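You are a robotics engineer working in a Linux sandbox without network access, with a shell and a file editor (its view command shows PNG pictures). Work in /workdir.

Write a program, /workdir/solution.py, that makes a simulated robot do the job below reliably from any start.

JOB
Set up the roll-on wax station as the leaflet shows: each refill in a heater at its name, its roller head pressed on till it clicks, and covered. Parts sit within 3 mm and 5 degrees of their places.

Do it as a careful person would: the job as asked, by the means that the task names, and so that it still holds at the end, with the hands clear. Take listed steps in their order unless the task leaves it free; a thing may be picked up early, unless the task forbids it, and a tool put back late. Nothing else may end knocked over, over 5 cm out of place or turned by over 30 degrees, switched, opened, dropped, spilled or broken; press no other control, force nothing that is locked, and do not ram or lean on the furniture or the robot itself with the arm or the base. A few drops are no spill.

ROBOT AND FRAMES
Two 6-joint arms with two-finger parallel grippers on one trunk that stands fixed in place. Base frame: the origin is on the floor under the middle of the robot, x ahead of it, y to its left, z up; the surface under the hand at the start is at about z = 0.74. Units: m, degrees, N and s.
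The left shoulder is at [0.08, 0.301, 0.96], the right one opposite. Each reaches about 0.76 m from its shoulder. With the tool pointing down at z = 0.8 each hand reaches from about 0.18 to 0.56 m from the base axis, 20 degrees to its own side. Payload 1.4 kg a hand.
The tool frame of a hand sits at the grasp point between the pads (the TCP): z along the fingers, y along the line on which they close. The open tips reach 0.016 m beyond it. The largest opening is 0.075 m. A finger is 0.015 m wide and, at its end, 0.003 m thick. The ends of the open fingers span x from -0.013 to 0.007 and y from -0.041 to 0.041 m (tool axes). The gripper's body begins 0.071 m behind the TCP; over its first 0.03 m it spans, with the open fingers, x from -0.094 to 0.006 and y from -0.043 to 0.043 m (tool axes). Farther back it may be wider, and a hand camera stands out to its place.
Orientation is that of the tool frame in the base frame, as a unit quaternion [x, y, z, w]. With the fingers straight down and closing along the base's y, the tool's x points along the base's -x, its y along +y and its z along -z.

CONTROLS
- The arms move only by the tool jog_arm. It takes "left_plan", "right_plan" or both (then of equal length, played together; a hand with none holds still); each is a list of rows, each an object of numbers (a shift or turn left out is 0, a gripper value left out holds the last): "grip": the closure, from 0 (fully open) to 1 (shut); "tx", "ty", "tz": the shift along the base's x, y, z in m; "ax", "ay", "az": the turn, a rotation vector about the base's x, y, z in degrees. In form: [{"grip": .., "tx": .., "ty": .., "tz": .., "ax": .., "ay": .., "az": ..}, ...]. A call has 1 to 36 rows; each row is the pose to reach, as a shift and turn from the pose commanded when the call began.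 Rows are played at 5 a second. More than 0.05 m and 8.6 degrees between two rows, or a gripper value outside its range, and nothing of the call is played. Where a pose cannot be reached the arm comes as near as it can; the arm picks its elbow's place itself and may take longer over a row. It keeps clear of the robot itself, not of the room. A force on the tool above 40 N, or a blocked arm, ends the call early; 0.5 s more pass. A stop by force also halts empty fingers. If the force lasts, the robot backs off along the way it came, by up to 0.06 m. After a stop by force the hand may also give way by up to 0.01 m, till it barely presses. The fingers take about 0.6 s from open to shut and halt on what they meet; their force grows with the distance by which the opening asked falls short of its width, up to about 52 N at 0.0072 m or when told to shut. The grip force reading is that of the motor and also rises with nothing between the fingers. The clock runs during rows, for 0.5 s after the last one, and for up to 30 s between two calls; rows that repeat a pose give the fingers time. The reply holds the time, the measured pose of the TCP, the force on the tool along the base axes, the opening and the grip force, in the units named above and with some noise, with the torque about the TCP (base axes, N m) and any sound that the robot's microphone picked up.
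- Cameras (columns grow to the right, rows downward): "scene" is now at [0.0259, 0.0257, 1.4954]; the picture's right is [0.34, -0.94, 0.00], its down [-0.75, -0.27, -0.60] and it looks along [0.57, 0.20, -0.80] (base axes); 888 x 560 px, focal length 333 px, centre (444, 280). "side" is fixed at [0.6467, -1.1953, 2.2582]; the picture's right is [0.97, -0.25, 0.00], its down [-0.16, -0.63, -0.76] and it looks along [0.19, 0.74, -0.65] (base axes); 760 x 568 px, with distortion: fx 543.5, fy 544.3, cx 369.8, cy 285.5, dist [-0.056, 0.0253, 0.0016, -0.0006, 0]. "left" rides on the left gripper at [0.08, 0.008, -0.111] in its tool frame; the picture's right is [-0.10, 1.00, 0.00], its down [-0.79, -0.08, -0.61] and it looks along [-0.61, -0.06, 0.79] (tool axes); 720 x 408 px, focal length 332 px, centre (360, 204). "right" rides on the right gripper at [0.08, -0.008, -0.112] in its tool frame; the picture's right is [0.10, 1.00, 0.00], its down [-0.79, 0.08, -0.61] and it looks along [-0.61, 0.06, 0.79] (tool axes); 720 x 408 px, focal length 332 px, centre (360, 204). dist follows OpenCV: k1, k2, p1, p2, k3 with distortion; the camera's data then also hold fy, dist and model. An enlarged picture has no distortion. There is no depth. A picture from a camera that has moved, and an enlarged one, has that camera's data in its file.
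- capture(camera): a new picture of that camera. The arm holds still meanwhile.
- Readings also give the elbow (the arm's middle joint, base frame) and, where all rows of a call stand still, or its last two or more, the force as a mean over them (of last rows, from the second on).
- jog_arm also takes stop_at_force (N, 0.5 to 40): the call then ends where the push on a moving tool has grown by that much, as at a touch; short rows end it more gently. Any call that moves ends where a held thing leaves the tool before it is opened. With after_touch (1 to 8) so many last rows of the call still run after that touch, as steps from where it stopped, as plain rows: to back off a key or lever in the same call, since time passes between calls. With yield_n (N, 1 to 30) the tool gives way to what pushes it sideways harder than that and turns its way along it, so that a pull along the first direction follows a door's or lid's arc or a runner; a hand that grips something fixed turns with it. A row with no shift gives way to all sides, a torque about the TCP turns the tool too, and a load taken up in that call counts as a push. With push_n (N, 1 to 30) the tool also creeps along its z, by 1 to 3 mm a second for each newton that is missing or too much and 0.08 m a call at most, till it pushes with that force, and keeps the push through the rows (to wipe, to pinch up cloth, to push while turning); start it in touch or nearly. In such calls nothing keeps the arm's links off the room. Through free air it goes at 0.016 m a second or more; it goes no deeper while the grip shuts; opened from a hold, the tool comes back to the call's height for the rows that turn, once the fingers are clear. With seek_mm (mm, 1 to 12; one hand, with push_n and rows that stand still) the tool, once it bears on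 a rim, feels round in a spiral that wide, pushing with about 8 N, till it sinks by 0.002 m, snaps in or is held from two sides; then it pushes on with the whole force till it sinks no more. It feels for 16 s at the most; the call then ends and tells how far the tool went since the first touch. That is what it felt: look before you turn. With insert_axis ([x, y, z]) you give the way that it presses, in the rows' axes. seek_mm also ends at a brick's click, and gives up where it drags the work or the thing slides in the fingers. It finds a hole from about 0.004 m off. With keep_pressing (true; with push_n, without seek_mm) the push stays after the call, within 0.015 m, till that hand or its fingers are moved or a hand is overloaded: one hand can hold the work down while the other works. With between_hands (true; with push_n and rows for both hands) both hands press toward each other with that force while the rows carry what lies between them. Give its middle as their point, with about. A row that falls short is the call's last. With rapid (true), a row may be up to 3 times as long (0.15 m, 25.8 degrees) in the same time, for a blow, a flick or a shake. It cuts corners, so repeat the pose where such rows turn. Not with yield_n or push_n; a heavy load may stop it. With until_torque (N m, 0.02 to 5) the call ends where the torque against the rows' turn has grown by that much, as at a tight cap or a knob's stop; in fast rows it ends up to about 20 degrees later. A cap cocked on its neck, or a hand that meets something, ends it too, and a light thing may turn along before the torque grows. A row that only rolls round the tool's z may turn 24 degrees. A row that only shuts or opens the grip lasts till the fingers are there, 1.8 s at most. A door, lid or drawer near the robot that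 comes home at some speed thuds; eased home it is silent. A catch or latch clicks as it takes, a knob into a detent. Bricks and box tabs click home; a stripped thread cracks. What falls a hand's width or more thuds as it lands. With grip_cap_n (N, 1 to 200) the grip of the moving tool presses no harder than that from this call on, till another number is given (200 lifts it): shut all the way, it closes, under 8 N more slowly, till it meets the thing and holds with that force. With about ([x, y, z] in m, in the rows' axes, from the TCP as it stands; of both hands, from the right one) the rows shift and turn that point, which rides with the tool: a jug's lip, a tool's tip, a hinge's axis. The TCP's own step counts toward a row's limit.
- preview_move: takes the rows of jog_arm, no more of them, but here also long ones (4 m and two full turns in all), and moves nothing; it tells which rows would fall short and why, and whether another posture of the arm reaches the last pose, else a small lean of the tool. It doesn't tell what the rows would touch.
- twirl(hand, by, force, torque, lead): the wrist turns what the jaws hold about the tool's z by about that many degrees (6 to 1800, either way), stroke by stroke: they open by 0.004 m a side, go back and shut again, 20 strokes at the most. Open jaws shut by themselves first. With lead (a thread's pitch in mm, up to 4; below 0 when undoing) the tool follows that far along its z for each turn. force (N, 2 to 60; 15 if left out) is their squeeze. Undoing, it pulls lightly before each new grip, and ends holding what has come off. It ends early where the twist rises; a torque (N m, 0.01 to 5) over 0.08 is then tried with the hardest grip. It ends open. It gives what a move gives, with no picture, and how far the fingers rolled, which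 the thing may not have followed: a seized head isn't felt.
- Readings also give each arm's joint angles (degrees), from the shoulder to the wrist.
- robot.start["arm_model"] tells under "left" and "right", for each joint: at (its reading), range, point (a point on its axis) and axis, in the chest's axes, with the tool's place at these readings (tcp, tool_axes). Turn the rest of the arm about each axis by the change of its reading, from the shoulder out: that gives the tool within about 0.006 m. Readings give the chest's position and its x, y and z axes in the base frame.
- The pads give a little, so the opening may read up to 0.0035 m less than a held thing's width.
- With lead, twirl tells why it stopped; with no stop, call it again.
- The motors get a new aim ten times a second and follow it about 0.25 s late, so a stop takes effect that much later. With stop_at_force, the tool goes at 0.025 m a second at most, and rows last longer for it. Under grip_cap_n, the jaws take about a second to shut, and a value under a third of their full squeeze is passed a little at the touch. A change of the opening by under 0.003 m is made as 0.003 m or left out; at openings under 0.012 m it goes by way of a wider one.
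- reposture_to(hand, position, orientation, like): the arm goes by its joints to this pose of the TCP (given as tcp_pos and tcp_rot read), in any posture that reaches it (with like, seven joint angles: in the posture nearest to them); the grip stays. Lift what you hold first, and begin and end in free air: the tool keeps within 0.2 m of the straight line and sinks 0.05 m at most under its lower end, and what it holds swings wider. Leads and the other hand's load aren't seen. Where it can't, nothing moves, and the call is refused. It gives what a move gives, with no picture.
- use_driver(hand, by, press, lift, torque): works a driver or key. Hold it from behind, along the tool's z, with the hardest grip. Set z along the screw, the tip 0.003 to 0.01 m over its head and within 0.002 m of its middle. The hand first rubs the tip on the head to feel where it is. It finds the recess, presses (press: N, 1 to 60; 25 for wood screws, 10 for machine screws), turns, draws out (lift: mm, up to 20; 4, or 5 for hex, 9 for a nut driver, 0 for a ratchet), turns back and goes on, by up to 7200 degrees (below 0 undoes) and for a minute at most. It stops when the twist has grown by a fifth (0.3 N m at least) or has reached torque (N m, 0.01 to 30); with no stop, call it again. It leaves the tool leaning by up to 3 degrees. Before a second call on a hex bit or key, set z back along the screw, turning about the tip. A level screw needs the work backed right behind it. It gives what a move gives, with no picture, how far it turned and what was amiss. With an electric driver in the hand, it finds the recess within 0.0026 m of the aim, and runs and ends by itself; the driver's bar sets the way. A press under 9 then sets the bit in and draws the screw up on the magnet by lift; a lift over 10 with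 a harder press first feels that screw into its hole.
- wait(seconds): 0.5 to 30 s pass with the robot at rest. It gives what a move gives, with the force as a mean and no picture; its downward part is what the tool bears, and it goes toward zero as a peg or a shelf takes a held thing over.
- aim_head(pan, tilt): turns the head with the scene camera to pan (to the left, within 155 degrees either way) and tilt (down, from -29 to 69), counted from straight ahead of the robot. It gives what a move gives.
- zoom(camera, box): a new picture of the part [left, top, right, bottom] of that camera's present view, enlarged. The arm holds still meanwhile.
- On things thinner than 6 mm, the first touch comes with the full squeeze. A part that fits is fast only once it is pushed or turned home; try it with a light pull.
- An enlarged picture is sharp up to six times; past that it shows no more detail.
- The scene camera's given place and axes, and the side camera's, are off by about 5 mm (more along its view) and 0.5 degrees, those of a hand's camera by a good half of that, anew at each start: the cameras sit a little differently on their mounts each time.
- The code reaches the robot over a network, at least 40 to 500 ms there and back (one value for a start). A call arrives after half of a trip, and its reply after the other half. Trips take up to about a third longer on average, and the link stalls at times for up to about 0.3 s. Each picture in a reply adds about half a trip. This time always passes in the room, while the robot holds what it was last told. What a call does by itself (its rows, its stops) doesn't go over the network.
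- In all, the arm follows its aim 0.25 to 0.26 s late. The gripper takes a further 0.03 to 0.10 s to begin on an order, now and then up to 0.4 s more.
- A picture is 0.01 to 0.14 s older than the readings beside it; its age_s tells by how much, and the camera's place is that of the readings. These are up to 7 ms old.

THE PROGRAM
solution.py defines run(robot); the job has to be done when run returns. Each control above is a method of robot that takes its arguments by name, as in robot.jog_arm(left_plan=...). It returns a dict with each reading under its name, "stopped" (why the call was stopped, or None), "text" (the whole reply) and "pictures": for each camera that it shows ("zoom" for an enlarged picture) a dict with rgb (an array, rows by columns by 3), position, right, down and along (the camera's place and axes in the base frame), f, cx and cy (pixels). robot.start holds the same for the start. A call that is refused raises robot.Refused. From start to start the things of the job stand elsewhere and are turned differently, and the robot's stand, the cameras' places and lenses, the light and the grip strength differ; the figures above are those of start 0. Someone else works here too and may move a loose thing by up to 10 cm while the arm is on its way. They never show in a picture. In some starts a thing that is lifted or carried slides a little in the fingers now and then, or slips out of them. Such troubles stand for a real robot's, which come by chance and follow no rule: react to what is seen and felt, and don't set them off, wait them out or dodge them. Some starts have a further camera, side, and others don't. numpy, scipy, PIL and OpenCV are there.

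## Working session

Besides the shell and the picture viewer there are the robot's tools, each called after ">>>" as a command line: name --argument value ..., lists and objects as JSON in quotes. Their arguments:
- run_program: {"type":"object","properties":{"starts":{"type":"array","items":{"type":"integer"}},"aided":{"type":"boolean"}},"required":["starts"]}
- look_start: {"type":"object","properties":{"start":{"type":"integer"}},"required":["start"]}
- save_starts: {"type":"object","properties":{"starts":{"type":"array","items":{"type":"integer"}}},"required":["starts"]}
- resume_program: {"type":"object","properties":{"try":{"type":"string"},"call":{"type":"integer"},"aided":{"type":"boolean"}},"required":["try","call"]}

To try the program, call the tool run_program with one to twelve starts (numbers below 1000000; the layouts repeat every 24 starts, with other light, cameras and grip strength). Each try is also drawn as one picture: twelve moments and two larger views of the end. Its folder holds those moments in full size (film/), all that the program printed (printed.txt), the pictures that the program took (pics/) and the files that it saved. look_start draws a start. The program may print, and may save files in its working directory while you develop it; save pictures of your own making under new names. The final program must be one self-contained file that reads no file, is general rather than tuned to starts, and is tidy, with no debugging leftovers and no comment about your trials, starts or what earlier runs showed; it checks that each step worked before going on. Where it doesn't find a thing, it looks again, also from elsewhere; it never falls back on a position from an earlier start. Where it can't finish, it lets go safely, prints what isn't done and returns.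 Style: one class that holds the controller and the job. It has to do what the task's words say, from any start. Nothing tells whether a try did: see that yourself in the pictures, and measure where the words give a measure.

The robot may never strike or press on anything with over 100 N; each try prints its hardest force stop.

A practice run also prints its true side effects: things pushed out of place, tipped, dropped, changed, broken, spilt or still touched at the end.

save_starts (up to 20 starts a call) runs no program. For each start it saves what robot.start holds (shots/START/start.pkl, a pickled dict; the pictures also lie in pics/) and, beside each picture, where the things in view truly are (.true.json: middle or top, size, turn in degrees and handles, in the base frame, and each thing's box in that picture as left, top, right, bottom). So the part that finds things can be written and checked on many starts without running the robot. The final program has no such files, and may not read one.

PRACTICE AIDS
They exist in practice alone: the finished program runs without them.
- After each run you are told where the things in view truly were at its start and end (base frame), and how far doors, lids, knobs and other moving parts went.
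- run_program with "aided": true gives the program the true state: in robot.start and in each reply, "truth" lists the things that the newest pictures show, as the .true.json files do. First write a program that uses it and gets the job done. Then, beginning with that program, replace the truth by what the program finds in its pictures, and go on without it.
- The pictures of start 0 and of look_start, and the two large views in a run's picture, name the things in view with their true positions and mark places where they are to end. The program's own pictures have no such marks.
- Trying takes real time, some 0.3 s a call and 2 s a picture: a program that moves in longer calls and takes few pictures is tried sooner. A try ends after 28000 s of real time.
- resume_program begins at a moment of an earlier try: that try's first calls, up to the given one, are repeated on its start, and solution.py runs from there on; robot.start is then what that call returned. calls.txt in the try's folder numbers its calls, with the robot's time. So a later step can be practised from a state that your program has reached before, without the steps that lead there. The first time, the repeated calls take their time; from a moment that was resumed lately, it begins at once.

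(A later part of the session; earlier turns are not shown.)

```bash
cd /workdir; cat runs/$(ls runs | tail -1)/printed.txt | cut -c1-900
```

```text
/workdir/runs/004_start0 ['.link', 'solution.py', 'printed.txt', 'pics'] 2 True 3.13.15 (main, Aug  5 2026, 12:25:43) [GCC 15.3.0] ['Refused', '__class__', '__copy__', '__deepcopy__', '__delattr__', '__dict__', '__dir__', '__doc__', '__eq__', '__firstlineno__', '__format__', '__ge__', '__getattr__', '__getattribute__', '__getstate__', '__gt__', '__hash__', '__init__', '__init_subclass__', '__le__', '__lt__', '__module__', '__ne__', '__new__', '__reduce__', '__reduce_ex__', '__repr__', '__setattr__', '__sizeof__', '__static_attributes__', '__str__', '__subclasshook__', '__weakref__', '_answer', '_n', 'start']
4.12.0 1.16.1 2.3.5
1.0741462707519531 ['stopped', 'text', 'clock', 'left_tcp_pos', 'left_tcp_rot', 'left_ft_force', 'left_torque', 'left_gripper_width', 'left_grip_force', 'left_joint angles', 'left_elbow', 'right_tcp_pos', 'right_tcp_rot', 'right_ft_force', 'right_torque', 'right_gripper_width', 'right_grip_force', 'right_joint angles', 'right_elbow', "right joints allow a turn about the tool's z of", 'chest position', 'chest axes', 'head pan, tilt', 'pictures'] []
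clock: 1.1
left_tcp_pos: [0.2399, 0.3065, 0.9698]
left_tcp_rot: [0.008, 1.0, -0.003, -0.011]
left_ft_force: [0.6, 0.7, 0.5]
left_torque: [-0.04, 0.02, 0.02]
left_gripper_width: 0.0751
left_grip_force: 0.0
left_joint angles: [-1.7, -9.3, 0.0, 115.7, 74.9, 89.7, -2.6]
left_elbow: [0.037, 0.2988, 1.2211]
right_tcp_pos: [0.3109, -0.3656, 1.0036]
right_tcp_rot: [0.003, 1.0, -0.01, -0.007]
right_ft_force: [-2.5, 0.9, -3.4]
right_torque: [-0.02, -0.06, 0.01]
right_gripper_width: 0.0751
right_grip_force: 0.0
right_joint angles: [-11.8, 7.2, 0.0, 91.7, 81.7, 91.3, -11.5]
right_elbow: [0.112, -0.3111, 1.2219]
right joints allow a turn about the tool's z of: [140.0, -110.0]
chest position: [-0.0, 0.0002, 0.9602]
chest axes: [[1.0, 0.0, 0.0], [0.0, 1.0, 0.0], [0.0, 0.0, 1.0]]
head pan, tilt: [19.6, 53.0]
1.3655190467834473 []
clock: 2.7
left_tcp_pos: [0.2399, 0.3065, 0.9698]
left_tcp_rot: [0.008, 1.0, -0.003, -0.011]
left_ft_force: [0.4, 1.0, 0.5]
left_mean force: [-0.09, -0.33, 0.01]
left_torque: [-0.02, 0.01, 0.0]
left_gripper_width: 0.0751
left_grip_force: 0.0
left_joint angles: [-1.7, -9.3, 0.0, 115.7, 74.9, 89.7, -2.6]
left_elbow: [0.037, 0.2988, 1.2211]
right_tcp_pos: [0.3508, -0.3669, 1.0051]
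right_tcp_rot: [0.002, 1.0, -0.011, -0.002]
right_ft_force: [-2.6, 0.5, -1.4]
right_mean force: [-4.16, 0.46, -2.31]
right_torque: [-0.02, -0.03, 0.01]
right_gripper_width: 0.0751
right_grip_force: 0.1
right_joint angles: [-10.8, 15.6, 0.0, 81.2, 83.2, 91.3, -10.6]
right_elbow: [0.149, -0.3171, 1.2139]
right joints allow a turn about the tool's z of: [130.0, -110.0]
chest position: [-0.0, 0.0002, 0.9602]
chest axes: [[1.0, 0.0, 0.0], [0.0, 1.0, 0.0], [0.0, 0.0, 1.0]]
head pan, tilt: [19.6, 53.0]
1.4292175769805908 []
clock: 4.4
left_tcp_pos: [0.2399, 0.3065, 0.9698]
left_tcp_rot: [0.008, 1.0, -0.003, -0.011]
left_ft_force: [-0.2, -0.4, 0.8]
left_mean force: [-0.15, 0.13, -0.2]
left_torque: [-0.02, -0.04, 0.01]
left_gripper_width: 0.0751
left_grip_force: 0.0
left_joint angles: [-1.7, -9.3, 0.0, 115.7, 74.9, 89.7, -2.6]
left_elbow: [0.037, 0.2988, 1.2211]
right_tcp_pos: [0.3508, -0.3669, 1.0051]
right_tcp_rot: [0.002, 1.0, -0.011, -0.002]
right_ft_force: [-1.6, -0.5, -2.1]
right_mean force: [-3.1, 0.18, -1.86]
right_torque: [0.01, -0.05, 0.05]
right_gripper_width: 0.0751
right_grip_force: 0.0
right_joint angles: [-10.8, 15.6, 0.0, 81.2, 83.2, 91.3, -10.6]
right_elbow: [0.149, -0.3171, 1.2139]
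chest position: [-0.0, 0.0002, 0.9602]
chest axes: [[1.0, 0.0, 0.0], [0.0, 1.0, 0.0], [0.0, 0.0, 1.0]]
head pan, tilt: [19.6, 53.0]
0.81429123878479 ['stopped', 'text', 'taken', 'pictures'] ['right']
taken
0.39227294921875 ['stopped', 'text', 'right hand would fall short', 'pictures']
right hand would fall short: row 1 (row 1: joint 4 at its end (1 is at the shoulder); short by 0.458 m and 0.0 degrees; no clear posture reaches the last pose from here)
1.1508541107177734 []
clock: 6.1
left_tcp_pos: [0.2399, 0.3067, 0.9698]
left_tcp_rot: [0.007, 1.0, -0.003, -0.011]
left_ft_force: [0.7, -0.7, 0.6]
left_torque: [0.01, -0.02, -0.01]
left_gripper_width: 0.0751
left_grip_force: 0.2
left_joint angles: [-1.7, -9.3, 0.0, 115.7, 74.9, 89.7, -2.6]
left_elbow: [0.037, 0.2988, 1.2211]
right_tcp_pos: [0.351, -0.3018, 0.9976]
right_tcp_rot: [-0.005, 1.0, -0.003, -0.006]
right_ft_force: [3.9, -0.6, 2.1]
right_torque: [-0.02, 0.03, 0.05]
right_gripper_width: 0.0751
right_grip_force: 0.1
right_joint angles: [-0.1, 14.6, 0.0, 84.2, 81.9, 90.3, -0.5]
right_elbow: [0.147, -0.2999, 1.215]
chest position: [-0.0, 0.0002, 0.9602]
chest axes: [[1.0, 0.0, 0.0], [0.0, 1.0, 0.0], [0.0, 0.0, 1.0]]
head pan, tilt: [19.6, 53.0]
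1.2251412868499756 ['zoom']
3.00 times; it has an f, cx and cy of its own
0.8546416759490967 (408, 720, 3)
2.04 times; it has an f, cx and cy of its own
mm 0.04148602485656738
loop 0.103179931640625
```

```bash
cd /workdir; cat > dev/kinfit.py <<'EOF'
import pickle, numpy as np
from scipy.spatial.transform import Rotation as Ro
np.set_printoptions(precision=4,suppress=True,linewidth=150)
for h in ('left','right'):
  acc=[]
  for s in list(range(12))+list(range(24,36)):
    d=pickle.load(open(f'shots/{s}/start.pkl','rb'))
    m=d['arm_model'][h]
    P=np.array(m['point']);A=np.array(m['axis']);q=np.array(m['at']);tcp=np.array(m['tcp']);R=np.array(m['tool_axes']).T
    goal=np.array([0,0,0,90,90,90,0.])
    for j in [0,1,3,4,5,6]:
        r=Ro.from_rotvec(A[j]/np.linalg.norm(A[j])*np.radians(goal[j]-q[j])).as_matrix()
        for k in range(j+1,7):
            P[k]=P[j]+r@(P[k]-P[j]);A[k]=r@A[k]
        tcp=P[j]+r@(tcp-P[j]);R=r@R
    c=d['pictures'][h]; Rt=Ro.from_quat(d[h+'_tcp_rot']).as_matrix()
    cp=Rt.T@(c['position']-np.array(d[h+'_tcp_pos'])); cR=Rt.T@np.array([c['right'],c['down'],c['along']]).T
    acc.append(np.vstack([P,A,tcp,R.T,cp,cR.T]))
  acc=np.array(acc); print(h); print(np.hstack([acc.mean(0),acc.std(0)]))
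EOF
python3 dev/kinfit.py
```

```text
left
[[ 0.06    0.3    -0.0409  0.      0.      0.    ]
 [ 0.08    0.3    -0.      0.      0.      0.    ]
 [ 0.08    0.3    -0.      0.      0.      0.    ]
 [ 0.08    0.3     0.264   0.      0.      0.    ]
 [ 0.325   0.3     0.324   0.      0.      0.    ]
 [ 0.3645  0.3     0.25    0.      0.      0.    ]
 [ 0.325   0.3     0.2147  0.      0.      0.    ]
 [ 0.      0.     -1.      0.      0.      0.    ]
 [-0.      1.      0.      0.0001  0.      0.    ]
 [ 0.      0.      0.      0.      0.      0.    ]
 [-0.      1.     -0.      0.0001  0.      0.    ]
 [-0.      1.     -0.      0.0001  0.      0.    ]
 [ 1.      0.     -0.      0.      0.0001  0.0001]
 [ 0.      0.      1.      0.0001  0.0001  0.    ]
 [ 0.281   0.3     0.0837  0.      0.      0.    ]
 [-1.     -0.      0.      0.      0.0001  0.0001]
 [-0.      1.     -0.      0.0001  0.      0.0001]
 [-0.     -0.     -1.      0.0001  0.0001  0.    ]
 [ 0.0805  0.0074 -0.112   0.0002  0.0002  0.0002]
 [-0.098   0.9952  0.      0.001   0.0001  0.0011]
 [-0.7866 -0.0774 -0.6126  0.0005  0.0011  0.0007]
 [-0.6096 -0.0601  0.7904  0.0007  0.0009  0.0005]]
right
[[ 0.06   -0.3    -0.0409  0.      0.      0.    ]
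 [ 0.08   -0.3    -0.      0.      0.      0.    ]
 [ 0.08   -0.3    -0.      0.      0.      0.    ]
 [ 0.08   -0.3     0.264   0.      0.      0.    ]
 [ 0.325  -0.3     0.324   0.      0.      0.    ]
 [ 0.3645 -0.3     0.25    0.      0.      0.    ]
 [ 0.325  -0.3     0.2147  0.      0.      0.    ]
 [ 0.      0.      1.      0.      0.      0.    ]
 [-0.      1.      0.      0.0001  0.      0.    ]
 [ 0.      0.      0.      0.      0.      0.    ]
 [-0.      1.     -0.      0.0001  0.      0.    ]
 [-0.      1.     -0.      0.0001  0.      0.    ]
 [-1.     -0.      0.      0.      0.      0.0001]
 [-0.      0.     -1.      0.0001  0.0001  0.    ]
 [ 0.281  -0.3     0.0837  0.      0.      0.    ]
 [-1.     -0.      0.      0.      0.0001  0.0001]
 [ 0.      1.     -0.      0.0001  0.      0.0001]
 [-0.      0.     -1.      0.0001  0.0001  0.    ]
 [ 0.0802 -0.0068 -0.1127  0.0002  0.0002  0.0002]
 [ 0.0973  0.9952  0.0003  0.0012  0.0001  0.0011]
 [-0.7868  0.0771 -0.6124  0.0008  0.0013  0.0009]
 [-0.6095  0.0594  0.7906  0.001   0.001   0.0007]]
```

```bash
cd /workdir
cat > dev/lib0.py <<'EOF'
import numpy as np, pickle
from scipy.spatial.transform import Rotation as Ro
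SIDE={'left':1,'right':-1}
def rot(v): 
    v=np.asarray(v,float); return Ro.from_rotvec(v.reshape(-1,3)).as_matrix().reshape(v.shape[:-1]+(3,3))
def pose(R=np.eye(3),p=(0,0,0)):
    R=np.asarray(R);p=np.asarray(p,float)
    T=np.zeros(np.broadcast_shapes(R.shape[:-2],p.shape[:-1])+(4,4));T[...,:3,:3]=R;T[...,:3,3]=p;T[...,3,3]=1;return T
def turn(ax,a):
    a=np.asarray(a,float);T=np.zeros(a.shape+(4,4));T[...,3,3]=T[...,ax,ax]=1
    i,j=(ax+1)%3,(ax+2)%3
    T[...,i,i]=T[...,j,j]=np.cos(a);T[...,j,i]=np.sin(a);T[...,i,j]=-np.sin(a);return T
def shift(x,y,z): return pose(p=(x,y,z))
inv=np.linalg.inv
AX=[2,1,1,1,0,2]
LINK=[None,(0.02,0,0),(0,0,0.264),(0.245,0,0.06),(0,0,-0.074),(0,0,0)]
TOOL=pose(np.diag([-1.,1,-1]),(-0.044,0,-0.1663))
LO=np.radians([-140,-88,-88,-178,-88,-118]);HI=np.radians([140,118,85,-2,88,118])
def frames(h,q):
    q=np.asarray(q);T=shift(0.06,0.3*SIDE[h],0.96);out=[]
    for j in range(6):
        if j:T=T@shift(*LINK[j])
        T=T@turn(AX[j],q[...,j]);out.append(T)
    return out+[T@TOOL]
def fk(h,q): return frames(h,q)[-1]
def ik(h,T):
    W=T@inv(TOOL);p=W[...,:3,3]-[0.06,0.3*SIDE[h],0.96]
    a0=np.arctan2(p[...,1],p[...,0]);R=turn(2,-a0)@W
    pitch=np.arctan2(R[...,0,2],R[...,2,2]);a4=-np.arcsin(np.clip(R[...,1,2],-1,1));a5=np.arctan2(R[...,1,0],R[...,1,1])
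    r=np.hypot(p[...,0],p[...,1])-0.02+0.074*np.sin(pitch);z=p[...,2]+0.074*np.cos(pitch)
    l1,l2=0.264,np.hypot(0.245,0.06);d=np.hypot(r,z)
    c=(d*d-l1*l1-l2*l2)/(2*l1*l2);b=np.arccos(np.clip(c,-1,1))
    a1=np.arctan2(r,z)-np.arctan2(l2*np.sin(b),l1+l2*np.cos(b));a2=b-np.arctan2(0.245,0.06)
    q=np.stack([a0,a1,a2,pitch-a1-a2,a4,a5],-1)
    m=np.minimum(np.minimum(q-LO,HI-q).min(-1),np.where(abs(c)<1,b,-1))
    return q,m
def joints(h,r):
    a=np.array(r[h+'_joint angles']);s=SIDE[h]
    return np.radians([-s*a[0],a[1],a[3]-90,a[4]-90,s*(a[5]-90),s*a[6]])
def tcp(h,r): return pose(Ro.from_quat(r[h+'_tcp_rot']).as_matrix(),r[h+'_tcp_pos'])
def campose(c):
    U,_,V=np.linalg.svd(np.array([c['right'],c['down'],c['along']]).T);return pose(U@V,c['position'])
def mount(h):
    s=SIDE[h]
    return campose(dict(right=[-0.098*s,0.9952,0],down=[-0.7867,-0.0773*s,-0.6125],along=[-0.6096,-0.06*s,0.7905],position=[0.0803,0.0071*s,-0.1123]))
def diff(A,B): return np.r_[A[:3,3]-B[:3,3],Ro.from_matrix(A[:3,:3]@B[:3,:3].T).as_rotvec()]
def toolpose(p,yaw=0,tilt=0,side=0,roll=0):
    T=turn(2,np.radians(yaw))@turn(1,-np.radians(tilt))@turn(0,np.radians(side))@turn(2,np.radians(roll))@pose(np.diag([-1.,1,-1]));T[:3,3]=p;return T
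class Bot:
    def __init__(s,robot):
        s.r=robot;s.last=robot.start;s.cmd={};s.log=[];s.n=0
        for h in SIDE: s.cmd[h]=tcp(h,s.last)
    def repost(s,h,T):
        s.last=s.r.reposture_to(hand=h,position=T[:3,3].tolist(),orientation=Ro.from_matrix(T[:3,:3]).as_quat().tolist());s.cmd[h]=T;s.n+=1
    def rows(s,h,Ts,grip=None,**k):
        for i in range(0,len(Ts),36):
            rows=[]
            for T in Ts[i:i+36]:
                d=diff(T,s.cmd[h]);row=dict(zip(('tx','ty','tz','ax','ay','az'),map(float,np.r_[d[:3],np.degrees(d[3:])])))
                if grip is not None: row['grip']=grip
                rows.append(row)
            s.last=s.r.jog_arm(**{h+'_plan':rows},**k);s.cmd[h]=T;s.n+=1
        return s.last
    def line(s,h,T,step=0.03,hold=0,**k):
        d=diff(T,s.cmd[h]);n=int(max(1,np.ceil(max(np.linalg.norm(d[:3])/step,np.linalg.norm(d[3:])/0.12))))
        A=s.cmd[h]
        return s.rows(h,[pose(rot(d[3:]*f)@A[:3,:3],A[:3,3]+f*d[:3]) for f in np.arange(1,n+1)/n]+[T]*hold,**k)
    def go(s,h,T,**k):
        q0=ik(h,s.cmd[h])[0];q1=ik(h,T)[0];n=1
        while True:
            Ts=fk(h,q0+np.linspace(0,1,n+1)[:,None]*(q1-q0))
            D=np.array([diff(a,b) for a,b in zip(Ts[1:],Ts)])
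            if np.linalg.norm(D[:,:3],axis=1).max()<0.04 and np.linalg.norm(D[:,3:],axis=1).max()<0.14:break
            n+=1
        return s.rows(h,list(Ts[1:]),**k)
    def pic(s,cam,box=None,tag=''):
        r=s.r.capture(camera=cam) if box is None else s.r.zoom(camera=cam,box=[int(b) for b in box]);s.n+=1
        c=list(r['pictures'].values())[0]
        s.log.append(dict(cam=cam,tag=tag,n=s.n,pic=c,read={k:v for k,v in s.last.items() if k not in('pictures','text')},cmd=dict(s.cmd)))
        return c
    def save(s):pickle.dump(s.log,open('log.pkl','wb'))
EOF
cat > /tmp/t.py <<'EOF'
import sys;sys.path.insert(0,'/workdir/dev')
from lib0 import *
np.set_printoptions(precision=4,suppress=True,linewidth=150)
for s in range(4):
    d=pickle.load(open(f'shots/{s}/start.pkl','rb'))
    for h in SIDE:
        q=joints(h,d);print(diff(fk(h,q),tcp(h,d)),np.degrees(ik(h,tcp(h,d))[0]-q))
for tilt in (-30,-15,0,15,30,45,60,75,90):
    print(tilt,[ (z,[round(float(f(r)),2) for f in (min,max)] if len(r) else None) for z in (0.76,0.83,0.9,0.95,1.0,1.05,1.1) for r in [[x for x in np.arange(0.15,0.9,0.01) if ik('right',toolpose([x,-0.3,z],tilt=tilt))[1]>0.03]]])
EOF
python3 /tmp/t.py
```

```text
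[-0.0002 -0.0001 -0.0001 -0.0021  0.0005 -0.0016] [-0.0339  0.0144 -0.048   0.0015  0.1165  0.1297]
[-0.0001  0.0003 -0.0002 -0.0017  0.0026  0.0009] [-0.1272 -0.0872  0.023  -0.0627  0.126   0.0776]
[-0.0003  0.0004 -0.0001  0.0009  0.0002 -0.0003] [-0.0222  0.0676 -0.0946 -0.0081 -0.0424  0.0412]
[ 0.0001 -0.0003  0.0001 -0.0005 -0.0012  0.0004] [ 0.0464  0.0242  0.0082  0.0434 -0.0089 -0.0712]
[-0.0002 -0.0002 -0.     -0.0006 -0.0004  0.0001] [ 0.0257  0.063  -0.0769  0.0408  0.0335 -0.0303]
[ 0.0001  0.0002 -0.      0.0003  0.0002  0.0002] [-0.0384 -0.0168  0.0133 -0.0144 -0.0108  0.0272]
[-0.0002  0.0004  0.      0.0013 -0.0008  0.0015] [-0.0794  0.0364 -0.0215  0.0676 -0.0254 -0.0065]
[ 0.0003  0.0002 -0.0001 -0.0005 -0.0012  0.0003] [-0.0558  0.0136 -0.0275  0.0867 -0.0015  0.0412]
-30 [(0.76, [0.15, 0.41]), (0.83, [0.15, 0.38]), (0.9, [0.15, 0.31]), (0.95, [0.15, 0.18]), (1.0, None), (1.05, None), (1.1, None)]
-15 [(0.76, [0.15, 0.48]), (0.83, [0.15, 0.46]), (0.9, [0.15, 0.41]), (0.95, [0.15, 0.35]), (1.0, None), (1.05, None), (1.1, None)]
0 [(0.76, [0.15, 0.55]), (0.83, [0.15, 0.53]), (0.9, [0.15, 0.51]), (0.95, [0.15, 0.47]), (1.0, [0.17, 0.4]), (1.05, None), (1.1, None)]
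15 [(0.76, [0.19, 0.61]), (0.83, [0.15, 0.6]), (0.9, [0.15, 0.58]), (0.95, [0.15, 0.55]), (1.0, [0.15, 0.52]), (1.05, [0.2, 0.46]), (1.1, None)]
30 [(0.76, [0.25, 0.67]), (0.83, [0.15, 0.66]), (0.9, [0.15, 0.64]), (0.95, [0.15, 0.62]), (1.0, [0.15, 0.6]), (1.05, [0.15, 0.56]), (1.1, [0.2, 0.51])]
45 [(0.76, [0.32, 0.73]), (0.83, [0.28, 0.73]), (0.9, [0.18, 0.71]), (0.95, [0.15, 0.69]), (1.0, [0.15, 0.67]), (1.05, [0.15, 0.64]), (1.1, [0.15, 0.6])]
60 [(0.76, [0.38, 0.78]), (0.83, [0.36, 0.78]), (0.9, [0.25, 0.77]), (0.95, [0.22, 0.76]), (1.0, [0.19, 0.74]), (1.05, [0.19, 0.71]), (1.1, [0.19, 0.68])]
75 [(0.76, [0.53, 0.8]), (0.83, [0.45, 0.81]), (0.9, [0.39, 0.81]), (0.95, [0.28, 0.8]), (1.0, [0.26, 0.79]), (1.05, [0.22, 0.77]), (1.1, [0.21, 0.75])]
90 [(0.76, [0.65, 0.81]), (0.83, [0.62, 0.82]), (0.9, [0.54, 0.83]), (0.95, [0.41, 0.83]), (1.0, [0.36, 0.82]), (1.05, [0.29, 0.81]), (1.1, [0.25, 0.8])]
```

```bash
cd /workdir; cat > solution.py <<'EOF'
import sys;sys.path.insert(0,'/workdir/dev')
from lib0 import *
import json,glob
PTS=np.array([[0,0,0.016,1],[-0.094,.045,-.071,1],[-0.094,-.045,-.071,1],[.1,0,-.1,1],[0,.045,0,1],[0,-.045,0,1]]).T
def proj(C,p):
    v=(inv(C)@np.r_[p,1])[:3];return 332.3*v[:2]/v[2]+[360,204],v[2]
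def free(u): return 40<u[0]<680 and (35<u[1]<135 or (abs(u[0]-360)<45 and 35<u[1]<270))
def run(robot):
    b=Bot(robot);rng=np.random.default_rng(1)
    things={}
    for t in robot.start['truth']: things[(t['name'],tuple(t['centre']))]=t
    things=[t for t in things.values() if 'board' not in t['name']]
    pickle.dump(robot.start,open('start.pkl','wb'))
    park={h:toolpose([0.2,0.52*SIDE[h],1.0],yaw=50*SIDE[h]) for h in SIDE}
    for h in SIDE: b.repost(h,toolpose([0.3,0.35*SIDE[h],1.0],tilt=10)); b.go(h,park[h])
    b.pic('scene',tag='park')
    for h in SIDE:
        mine=[t for t in things if (t['centre'][1]>0.09)==(h=='left') or 'dock' in t['name']]
        Q=rng.uniform(np.radians([-70,-20,-70,-178,-50,-115]),np.radians([70,100,60,-2,50,115]),(300000,6))
        T=fk(h,Q);P=T@PTS
        ok=(P[:,2].min(1)>0.905)&(P[:,0].max(1)<0.6)&(T[:,2,3]<1.02)&(T[:,0,3]>0.2)&(T[:,1,3]*SIDE[h]>-0.1)&(T[:,1,3]*SIDE[h]<0.55)&(T[:,2,2]<-0.6)
        T=T[ok];C=T@mount(h);seen={}
        views=[]
        for k in range(16):
            best=None
            for i in rng.integers(len(T),size=600):
                sc=0;vis=[]
                for j,t in enumerate(mine):
                    u,z=proj(C[i],t['centre'])
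                    if z>0.05 and free(u):
                        d=C[i][:3,3]-t['centre'];d/=np.linalg.norm(d)
                        nov=min([1]+[np.linalg.norm(d-e)*1.5 for e in seen.get(j,[])])
                        sc+=nov**2*(0.3/z);vis.append((nov,j,d))
                if best is None or sc>best[0]:best=(sc,i,vis)
            vis=sorted(best[2],key=lambda v:-v[0])[:4]
            for _,j,d in vis: seen.setdefault(j,[]).append(d)
            views.append((best[1],[j for _,j,_ in vis]))
        for i,js in views:
            q0=ik(h,b.cmd[h])[0];q1=ik(h,T[i])[0]
            low=(fk(h,q0+np.linspace(0,1,20)[:,None]*(q1-q0))@PTS)[:,2].min()
            if low<0.9: b.go(h,toolpose([0.35,0.3*SIDE[h],1.05],tilt=30))
            b.go(h,T[i]);b.last=robot.wait(seconds=0.5)
            c=b.pic(h,tag='full')
            for j in js:
                u,z=proj(campose(c),mine[j]['centre']);r=332.3*(max(mine[j]['size'])*0.6+0.035)/z;r=min(r,200)
                x0=np.clip(u[0]-r*1.76,0,max(0,720-r*3.52));y0=np.clip(u[1]-r,0,408-2*r)
                b.pic(h,[x0,y0,min(720,x0+r*3.52),y0+2*r],tag=mine[j]['name'])
        b.go(h,toolpose([0.3,0.35*SIDE[h],1.05],tilt=30));b.go(h,park[h])
    b.save()
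EOF
```

```text
(no output)
```

>>> run_program --starts '[0,27]' --aided true

```text
start 0: the program ran to its end; ended at 228 s after 225 calls; force stops 0; side effects: none; picture: runs/005_start0/film.png
truly, at the start (base frame, m): wax heater dock middle [0.486, 0.042, 0.759], turned -8.0 degrees; heater sleeve middle [0.493, 0.363, 0.798], turned -71.0 degrees; honey wax refill middle [0.501, -0.137, 0.807], turned -88.0 degrees; roller cover middle [0.362, 0.498, 0.76], turned -136.0 degrees; heater sleeve middle [0.39, 0.268, 0.798], turned -162.0 degrees; rose wax refill middle [0.547, -0.212, 0.807], turned -93.0 degrees; roller cover middle [0.36, 0.444, 0.76], turned 39.0 degrees; heater sleeve middle [0.581, 0.348, 0.798], turned 172.0 degrees; aloe wax refill middle [0.491, -0.288, 0.807], turned -84.0 degrees; roller cover middle [0.413, 0.35, 0.76], turned -91.0 degrees; wide roller head middle [0.343, -0.241, 0.751], turned 76.0 degrees; medium roller head middle [0.395, -0.14, 0.759], turned 75.0 degrees; narrow roller head middle [0.451, -0.196, 0.759], turned 83.0 degrees; right wax station board middle [0.492, -0.209, 0.748], turned -93.0 degrees; left wax station board middle [0.475, 0.403, 0.744], turned -80.0 degrees
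truly, at the end (base frame, m): wax heater dock middle [0.486, 0.042, 0.759], turned -8.0 degrees; heater sleeve middle [0.493, 0.363, 0.798], turned -71.0 degrees; honey wax refill middle [0.501, -0.137, 0.807], turned -88.0 degrees; roller cover middle [0.362, 0.498, 0.76], turned -136.0 degrees; heater sleeve middle [0.39, 0.268, 0.798], turned -162.0 degrees; rose wax refill middle [0.547, -0.212, 0.807], turned -93.0 degrees; roller cover middle [0.36, 0.444, 0.76], turned 39.0 degrees; heater sleeve middle [0.581, 0.348, 0.798], turned 172.0 degrees; aloe wax refill middle [0.491, -0.288, 0.807], turned -84.0 degrees; roller cover middle [0.413, 0.35, 0.76], turned -91.0 degrees; wide roller head middle [0.343, -0.241, 0.751], turned 76.0 degrees; medium roller head middle [0.395, -0.14, 0.759], turned 75.0 degrees; narrow roller head middle [0.451, -0.196, 0.759], turned 83.0 degrees; left wax station board middle [0.475, 0.403, 0.744], turned -80.0 degrees

start 27: the program ran to its end; ended at 194 s after 233 calls; force stops 0; side effects: none; picture: runs/005_start27/film.png
truly, at the start (base frame, m): wax heater dock middle [0.535, -0.019, 0.759], turned -155.0 degrees; heater sleeve middle [0.628, 0.374, 0.798], turned -54.0 degrees; honey wax refill middle [0.584, -0.233, 0.807], turned -94.0 degrees; roller cover middle [0.455, 0.42, 0.76], turned -126.0 degrees; heater sleeve middle [0.334, 0.305, 0.757], turned 96.0 degrees; rose wax refill middle [0.578, -0.318, 0.807], turned -94.0 degrees; roller cover middle [0.51, 0.283, 0.76], turned -175.0 degrees; heater sleeve middle [0.53, 0.344, 0.798], turned 80.0 degrees; aloe wax refill middle [0.526, -0.355, 0.807], turned -123.0 degrees; roller cover middle [0.45, 0.191, 0.76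], turned 10.0 degrees; wide roller head middle [0.394, -0.382, 0.753], turned -100.0 degrees; medium roller head middle [0.479, -0.226, 0.763], turned -94.0 degrees; narrow roller head middle [0.433, -0.283, 0.759], turned 87.0 degrees; right wax station board middle [0.523, -0.314, 0.748], turned -94.0 degrees; left wax station board middle [0.53, 0.289, 0.744], turned -88.0 degrees
truly, at the end (base frame, m): wax heater dock middle [0.535, -0.019, 0.759], turned -155.0 degrees; heater sleeve middle [0.628, 0.374, 0.798], turned -54.0 degrees; honey wax refill middle [0.584, -0.233, 0.807], turned -94.0 degrees; roller cover middle [0.455, 0.42, 0.76], turned -126.0 degrees; heater sleeve middle [0.334, 0.305, 0.757], turned 96.0 degrees; rose wax refill middle [0.578, -0.318, 0.807], turned -94.0 degrees; roller cover middle [0.51, 0.283, 0.76], turned -175.0 degrees; heater sleeve middle [0.53, 0.344, 0.798], turned 80.0 degrees; aloe wax refill middle [0.526, -0.355, 0.807], turned -123.0 degrees; roller cover middle [0.45, 0.191, 0.76], turned 10.0 degrees; wide roller head middle [0.394, -0.382, 0.753], turned -100.0 degrees; medium roller head middle [0.479, -0.226, 0.763], turned -94.0 degrees; narrow roller head middle [0.433, -0.283, 0.759], turned 87.0 degrees
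truly, parts that move: nail bar stool seat turns from 0 (shut) to 360 (open) degrees: 0 at the start, 0 to 0 on the way, 0 at the end
```

```bash
cd /workdir; ls runs; du -sh runs/*; df -h . | tail -1
```

```text
002_start0
004_start0
005_start0
005_start27
13M	runs/002_start0
8.5M	runs/004_start0
203M	runs/005_start0
205M	runs/005_start27
/dev/vda        252G  2.0G   80G   3% /
```

```bash
cd /workdir; cat > dev/show.py <<'EOF'
import sys,pickle,cv2,numpy as np
def mont(ims,cols,w,out,labels=None):
    ims=[cv2.resize(i,(w,int(i.shape[0]*w/i.shape[1])),interpolation=cv2.INTER_AREA) for i in ims]
    h=max(i.shape[0] for i in ims);rows=(len(ims)+cols-1)//cols
    M=np.zeros((rows*h,cols*w,3),np.uint8)
    for k,i in enumerate(ims):
        i=np.ascontiguousarray(i)
        if labels: cv2.putText(i,str(labels[k]),(3,14),0,0.45,(255,255,0),1)
        M[k//cols*h:k//cols*h+i.shape[0],k%cols*w:k%cols*w+w]=i
    cv2.imwrite(out,M[...,::-1])
EOF
cat > /tmp/t.py <<'EOF'
import sys;sys.path.insert(0,'/workdir/dev')
from show import *
import collections
L=pickle.load(open('runs/005_start0/log.pkl','rb'))+pickle.load(open('runs/005_start27/log.pkl','rb'))
print(collections.Counter(l['tag'] for l in L))
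pickle.dump(L,open('dev/L0.pkl','wb'))
def sel(f,n,out,cols=4,w=400,crop=True):
    I=[i for i,l in enumerate(L) if f(l['tag'])];I.sort(key=lambda i:-L[i]['pic']['f']);I=I[:n]
    mont([L[i]['pic']['rgb'][:,120:600] if crop else L[i]['pic']['rgb'] for i in I],cols,w,out,I)
sel(lambda t:'head' in t,20,'/tmp/a.png',5,340)
sel(lambda t:'full' in t,12,'/tmp/b.png',3,560,False)
EOF
python3 /tmp/t.py
```

```text
Counter({'full': 64, 'heater sleeve': 56, 'roller cover': 56, 'wax heater dock': 22, 'medium roller head': 20, 'narrow roller head': 20, 'rose wax refill': 19, 'aloe wax refill': 19, 'honey wax refill': 18, 'wide roller head': 14, 'park': 2})
```

View /tmp/a.png

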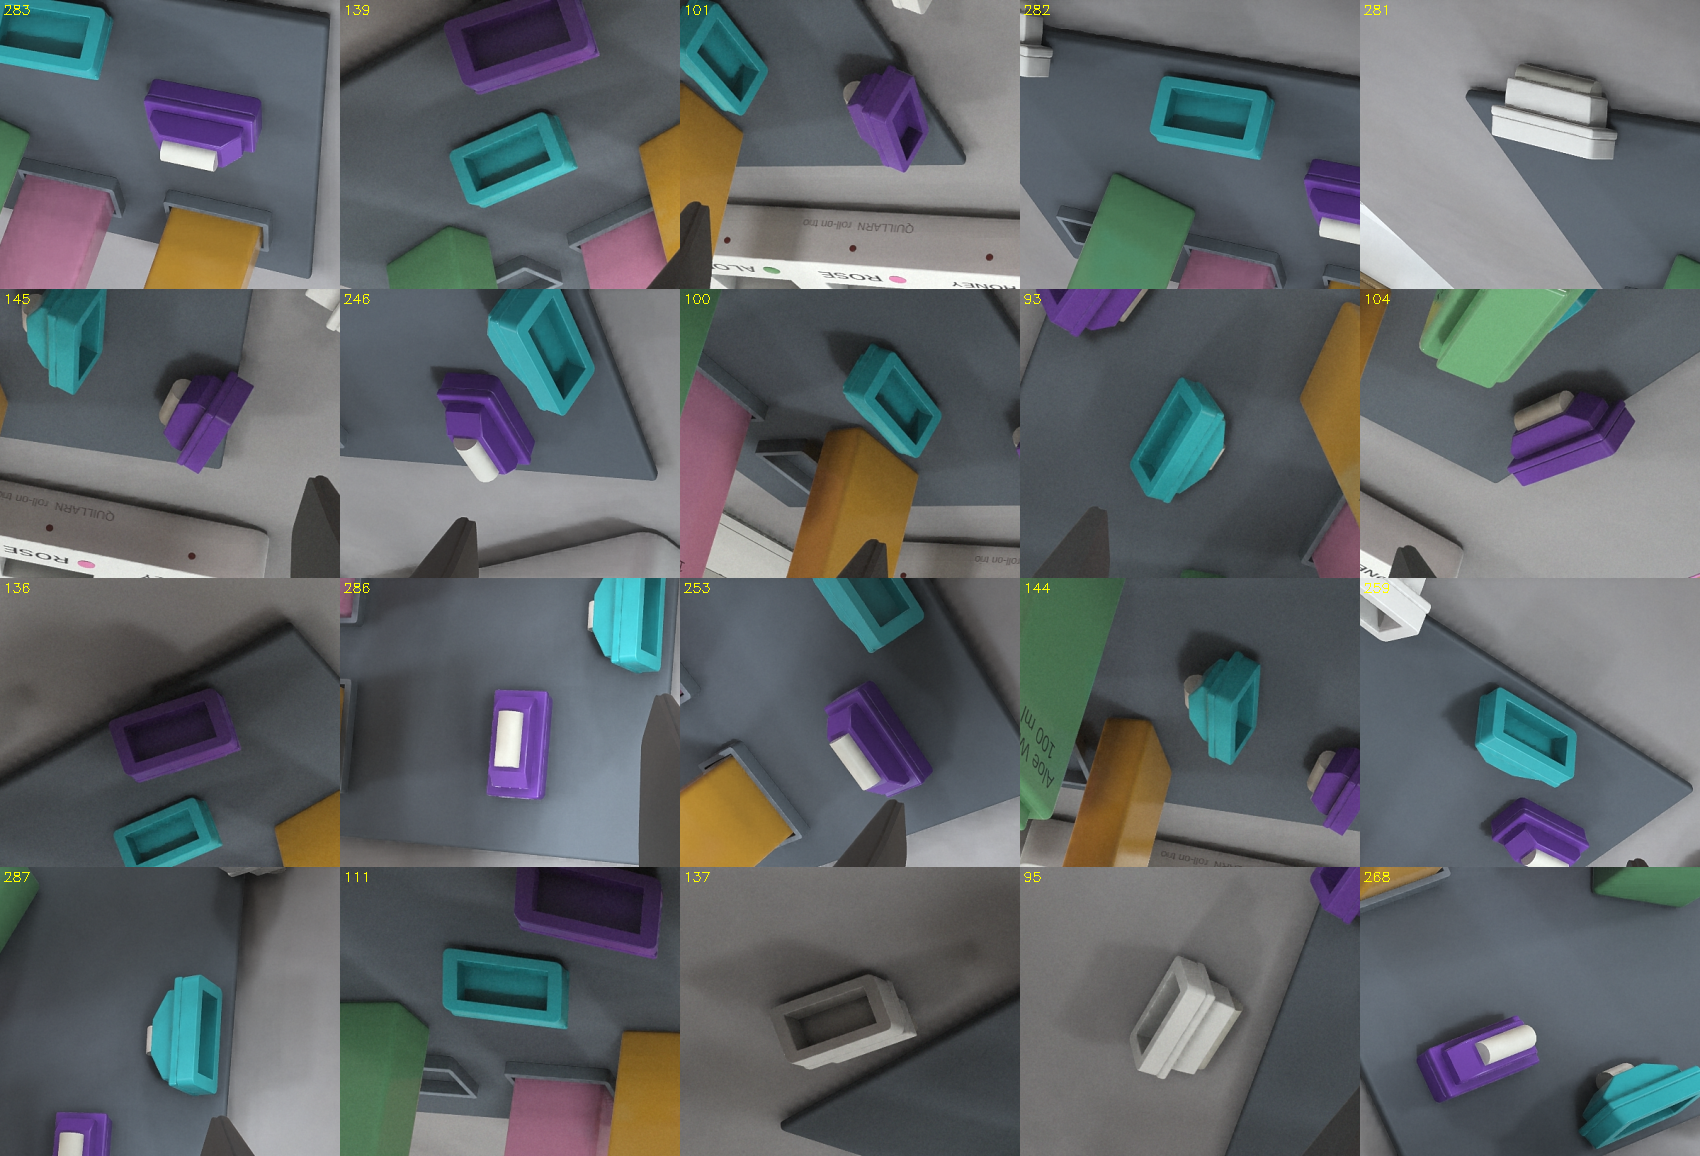

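View /tmp/b.png

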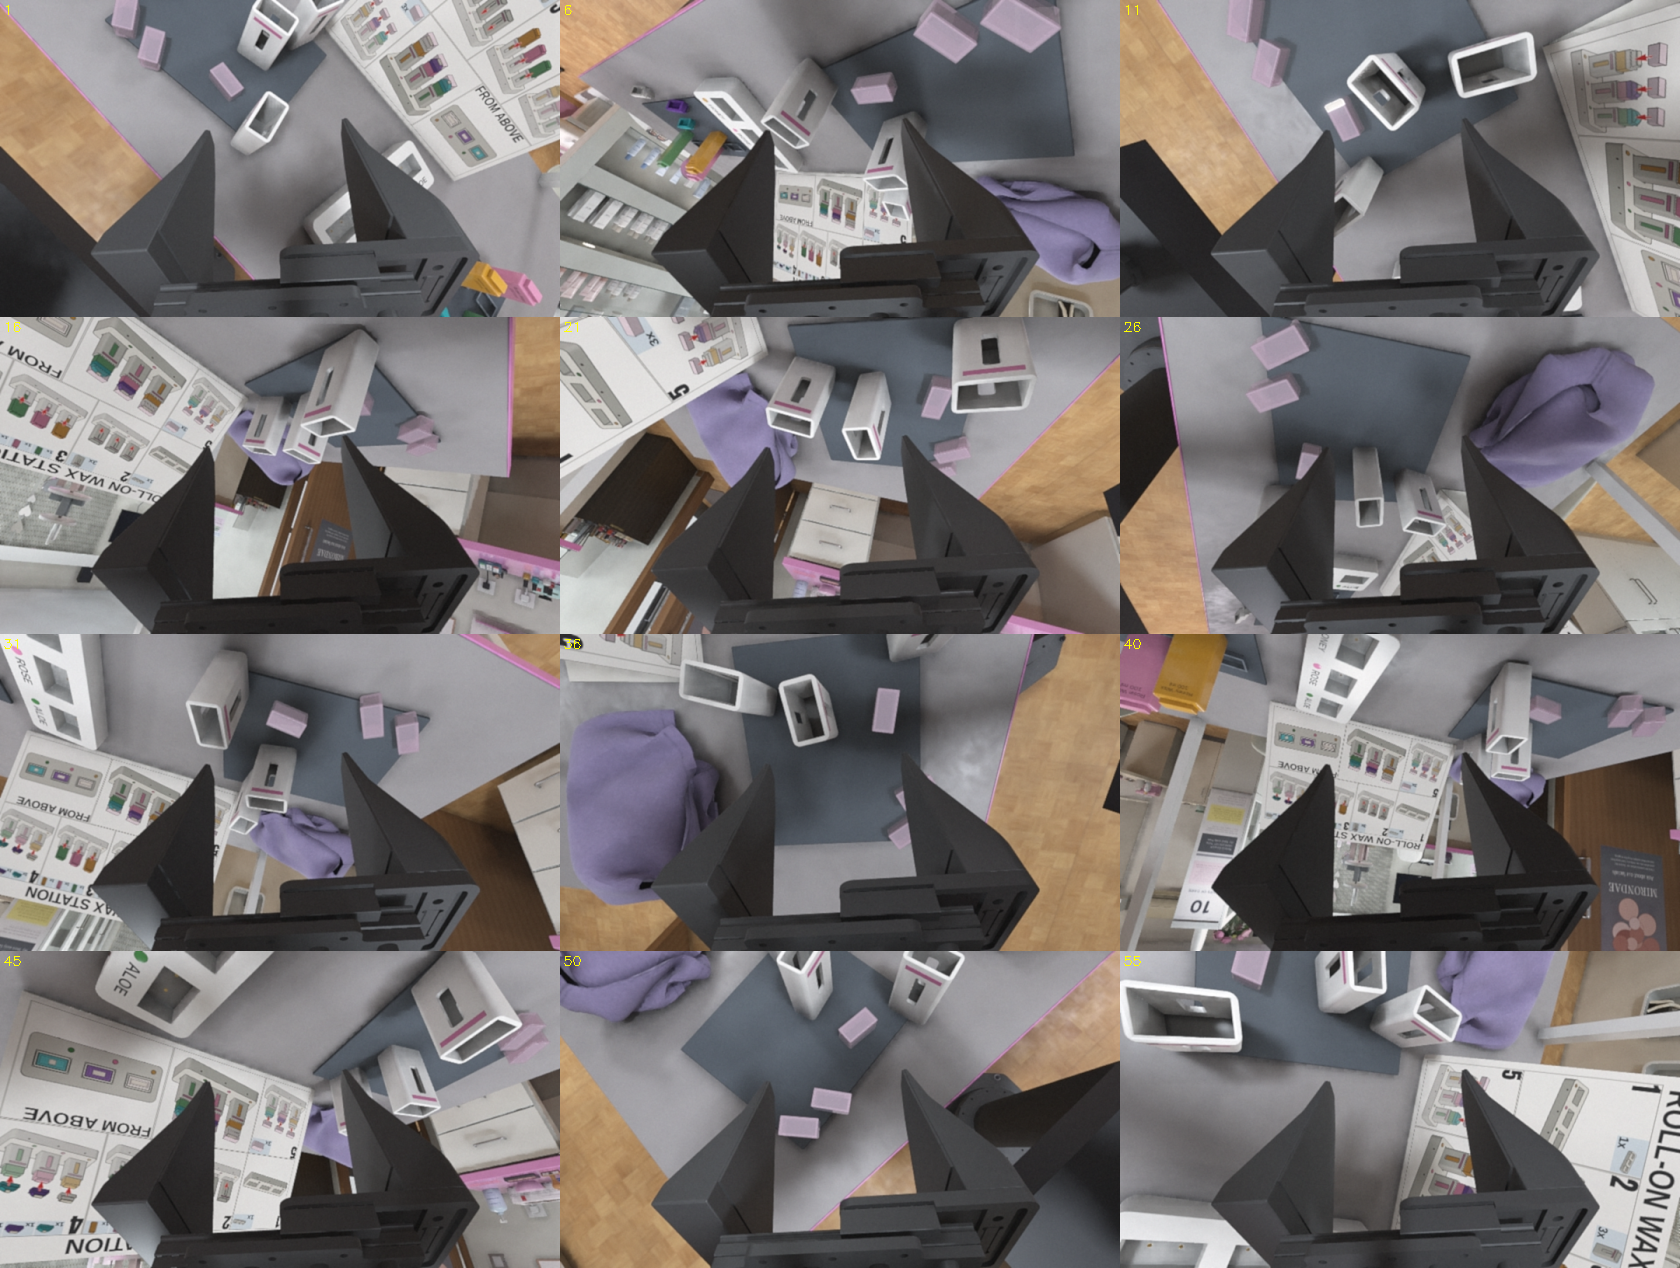

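```bash
cd /workdir; cat > /tmp/t.py <<'EOF'
import sys;sys.path.insert(0,'/workdir/dev')
from show import *
L=pickle.load(open('dev/L0.pkl','rb'))
def sel(f,n):
    I=[i for i,l in enumerate(L) if f(l['tag'])];I.sort(key=lambda i:-L[i]['pic']['f']);return I[:n]
I=sel(lambda t:'sleeve' in t,10)+sel(lambda t:'cover' in t,5)+sel(lambda t:'refill' in t,5)
mont([L[i]['pic']['rgb'][:,120:600] for i in I],5,340,'/tmp/a.png',I)
EOF
python3 /tmp/t.py
```

```text
(no output)
```

View /tmp/a.png

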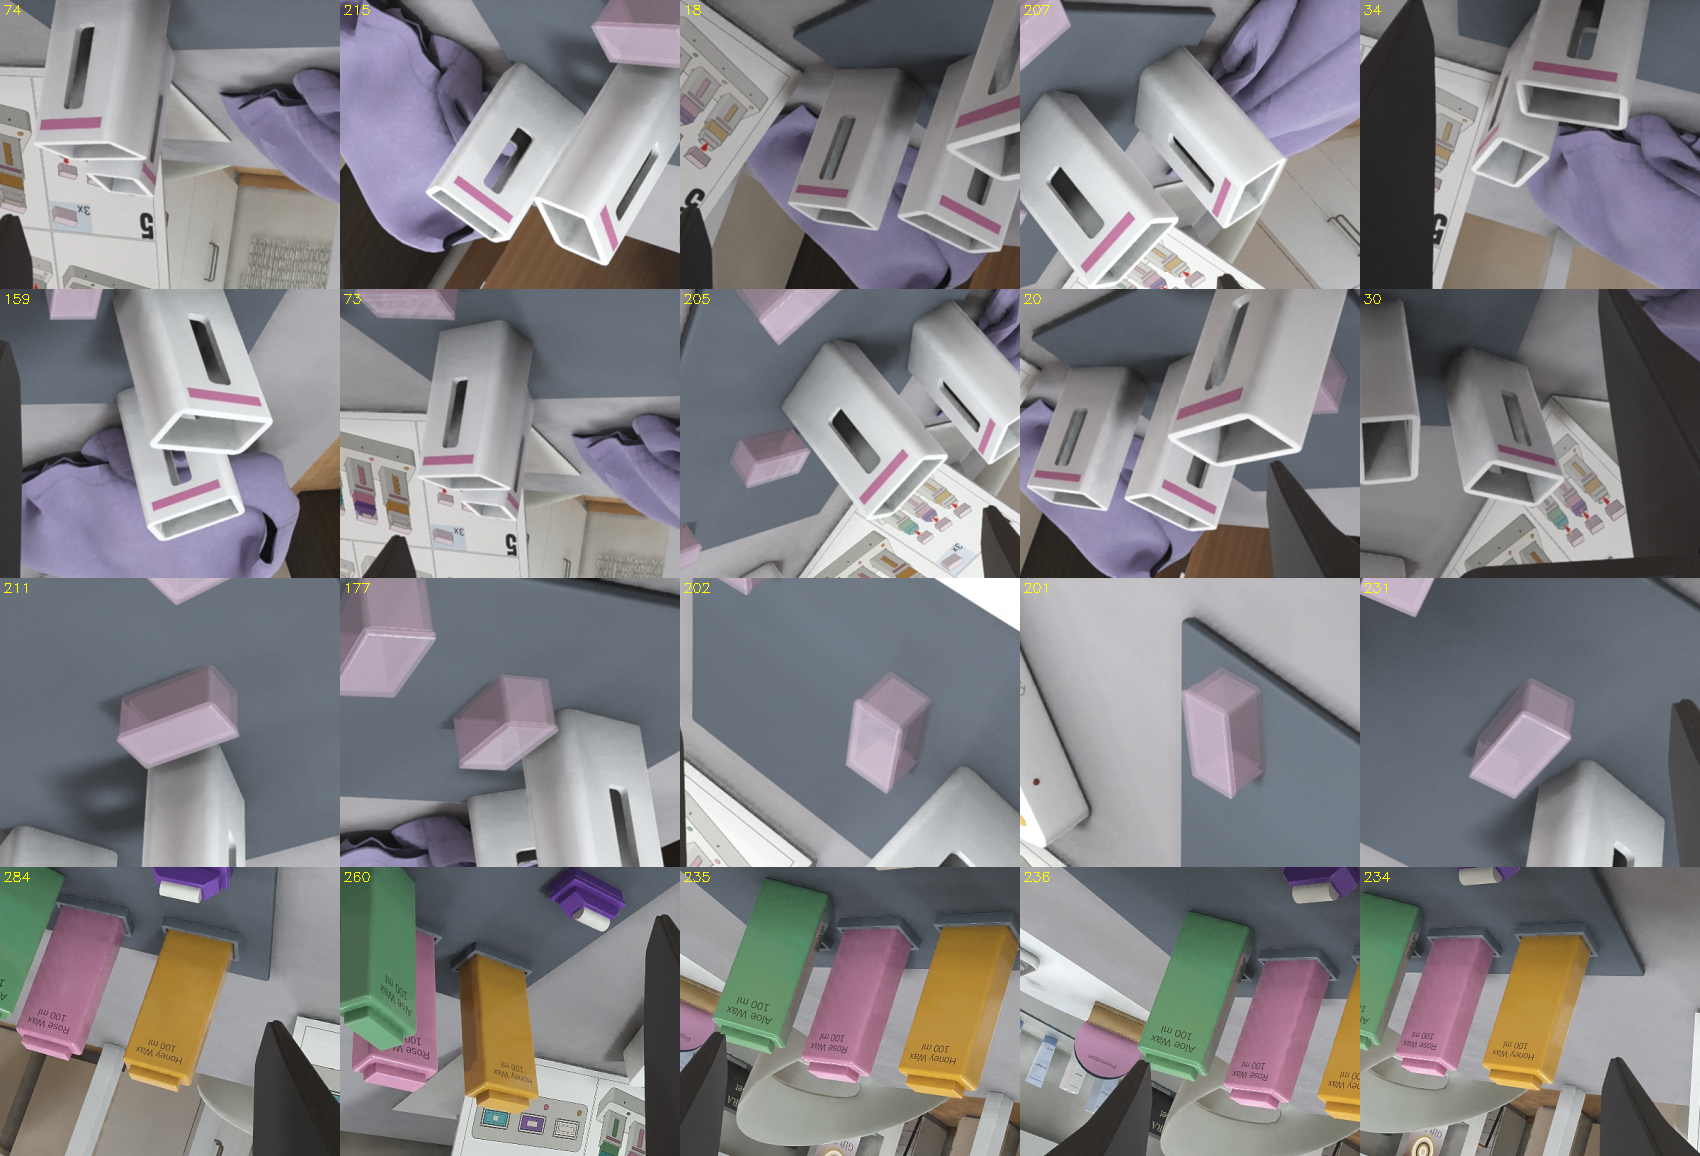

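```bash
cd /workdir; cat >> dev/show.py <<'EOF'
import json
def loadpic(f):
    c=json.load(open(f.replace('.png','.json')));c['rgb']=cv2.imread(f)[...,::-1].copy();return c
def rectify(c,M,o,u,v,ur,vr,s,grid=0.01):
    """M: object in camera; plane o+a*u+b*v; s px per m"""
    a=np.arange(ur[0],ur[1],1/s);b=np.arange(vr[1],vr[0],-1/s);A,B=np.meshgrid(a,b)
    P=(np.array(o)+A[...,None]*np.array(u)+B[...,None]*np.array(v))@M[:3,:3].T+M[:3,3]
    im=cv2.remap(c['rgb'],(c['f']*P[...,0]/P[...,2]+c['cx']-.5).astype('f4'),(c['f']*P[...,1]/P[...,2]+c['cy']-.5).astype('f4'),cv2.INTER_CUBIC)
    ov=im.copy()
    for g in np.arange(np.ceil(ur[0]/grid),ur[1]/grid):
        x=int(round((g*grid-ur[0])*s));cv2.line(ov,(x,0),(x,len(b)),(255,0,0) if g==0 else (255,255,0),1);cv2.putText(im,str(int(round(g*grid*1000))),(x+1,len(b)-3),0,0.35,(255,0,0))
    for g in np.arange(np.ceil(vr[0]/grid),vr[1]/grid):
        y=int(round((vr[1]-g*grid)*s));cv2.line(ov,(0,y),(len(a),y),(255,0,0) if g==0 else (255,255,0),1);cv2.putText(im,str(int(round(g*grid*1000))),(1,y-1),0,0.35,(255,0,0))
    return cv2.addWeighted(im,0.75,ov,0.25,0)
EOF
cat > /tmp/t.py <<'EOF'
import sys;sys.path.insert(0,'/workdir/dev')
from show import *
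from lib0 import *
c=loadpic('runs/002_start0/pics/006_zoom.png')
O=shift(0.486,0.042,0.74)@turn(2,np.radians(-8))
im=rectify(c,inv(campose(c))@O,[0,0,0.038],[1,0,0],[0,1,0],(-.15,.15),(-.065,.065),5000)
cv2.imwrite('/tmp/a.png',im[...,::-1])
L=pickle.load(open('dev/L0.pkl','rb'))
ims=[]
for i,(x,y) in [(283,(330,180)),(281,(370,150)),(287,(400,215)),(286,(375,235)),(282,(390,165)),(104,(410,210))]:
    ims.append(cv2.resize(L[i]['pic']['rgb'][y-100:y+100,x+(70 if i==283 else 0)-125:x+(70 if i==283 else 0)+125],None,fx=2.2,fy=2.2,interpolation=cv2.INTER_CUBIC))
mont(ims,3,550,'/tmp/b.png')
EOF
python3 /tmp/t.py
```

```text
(no output)
```

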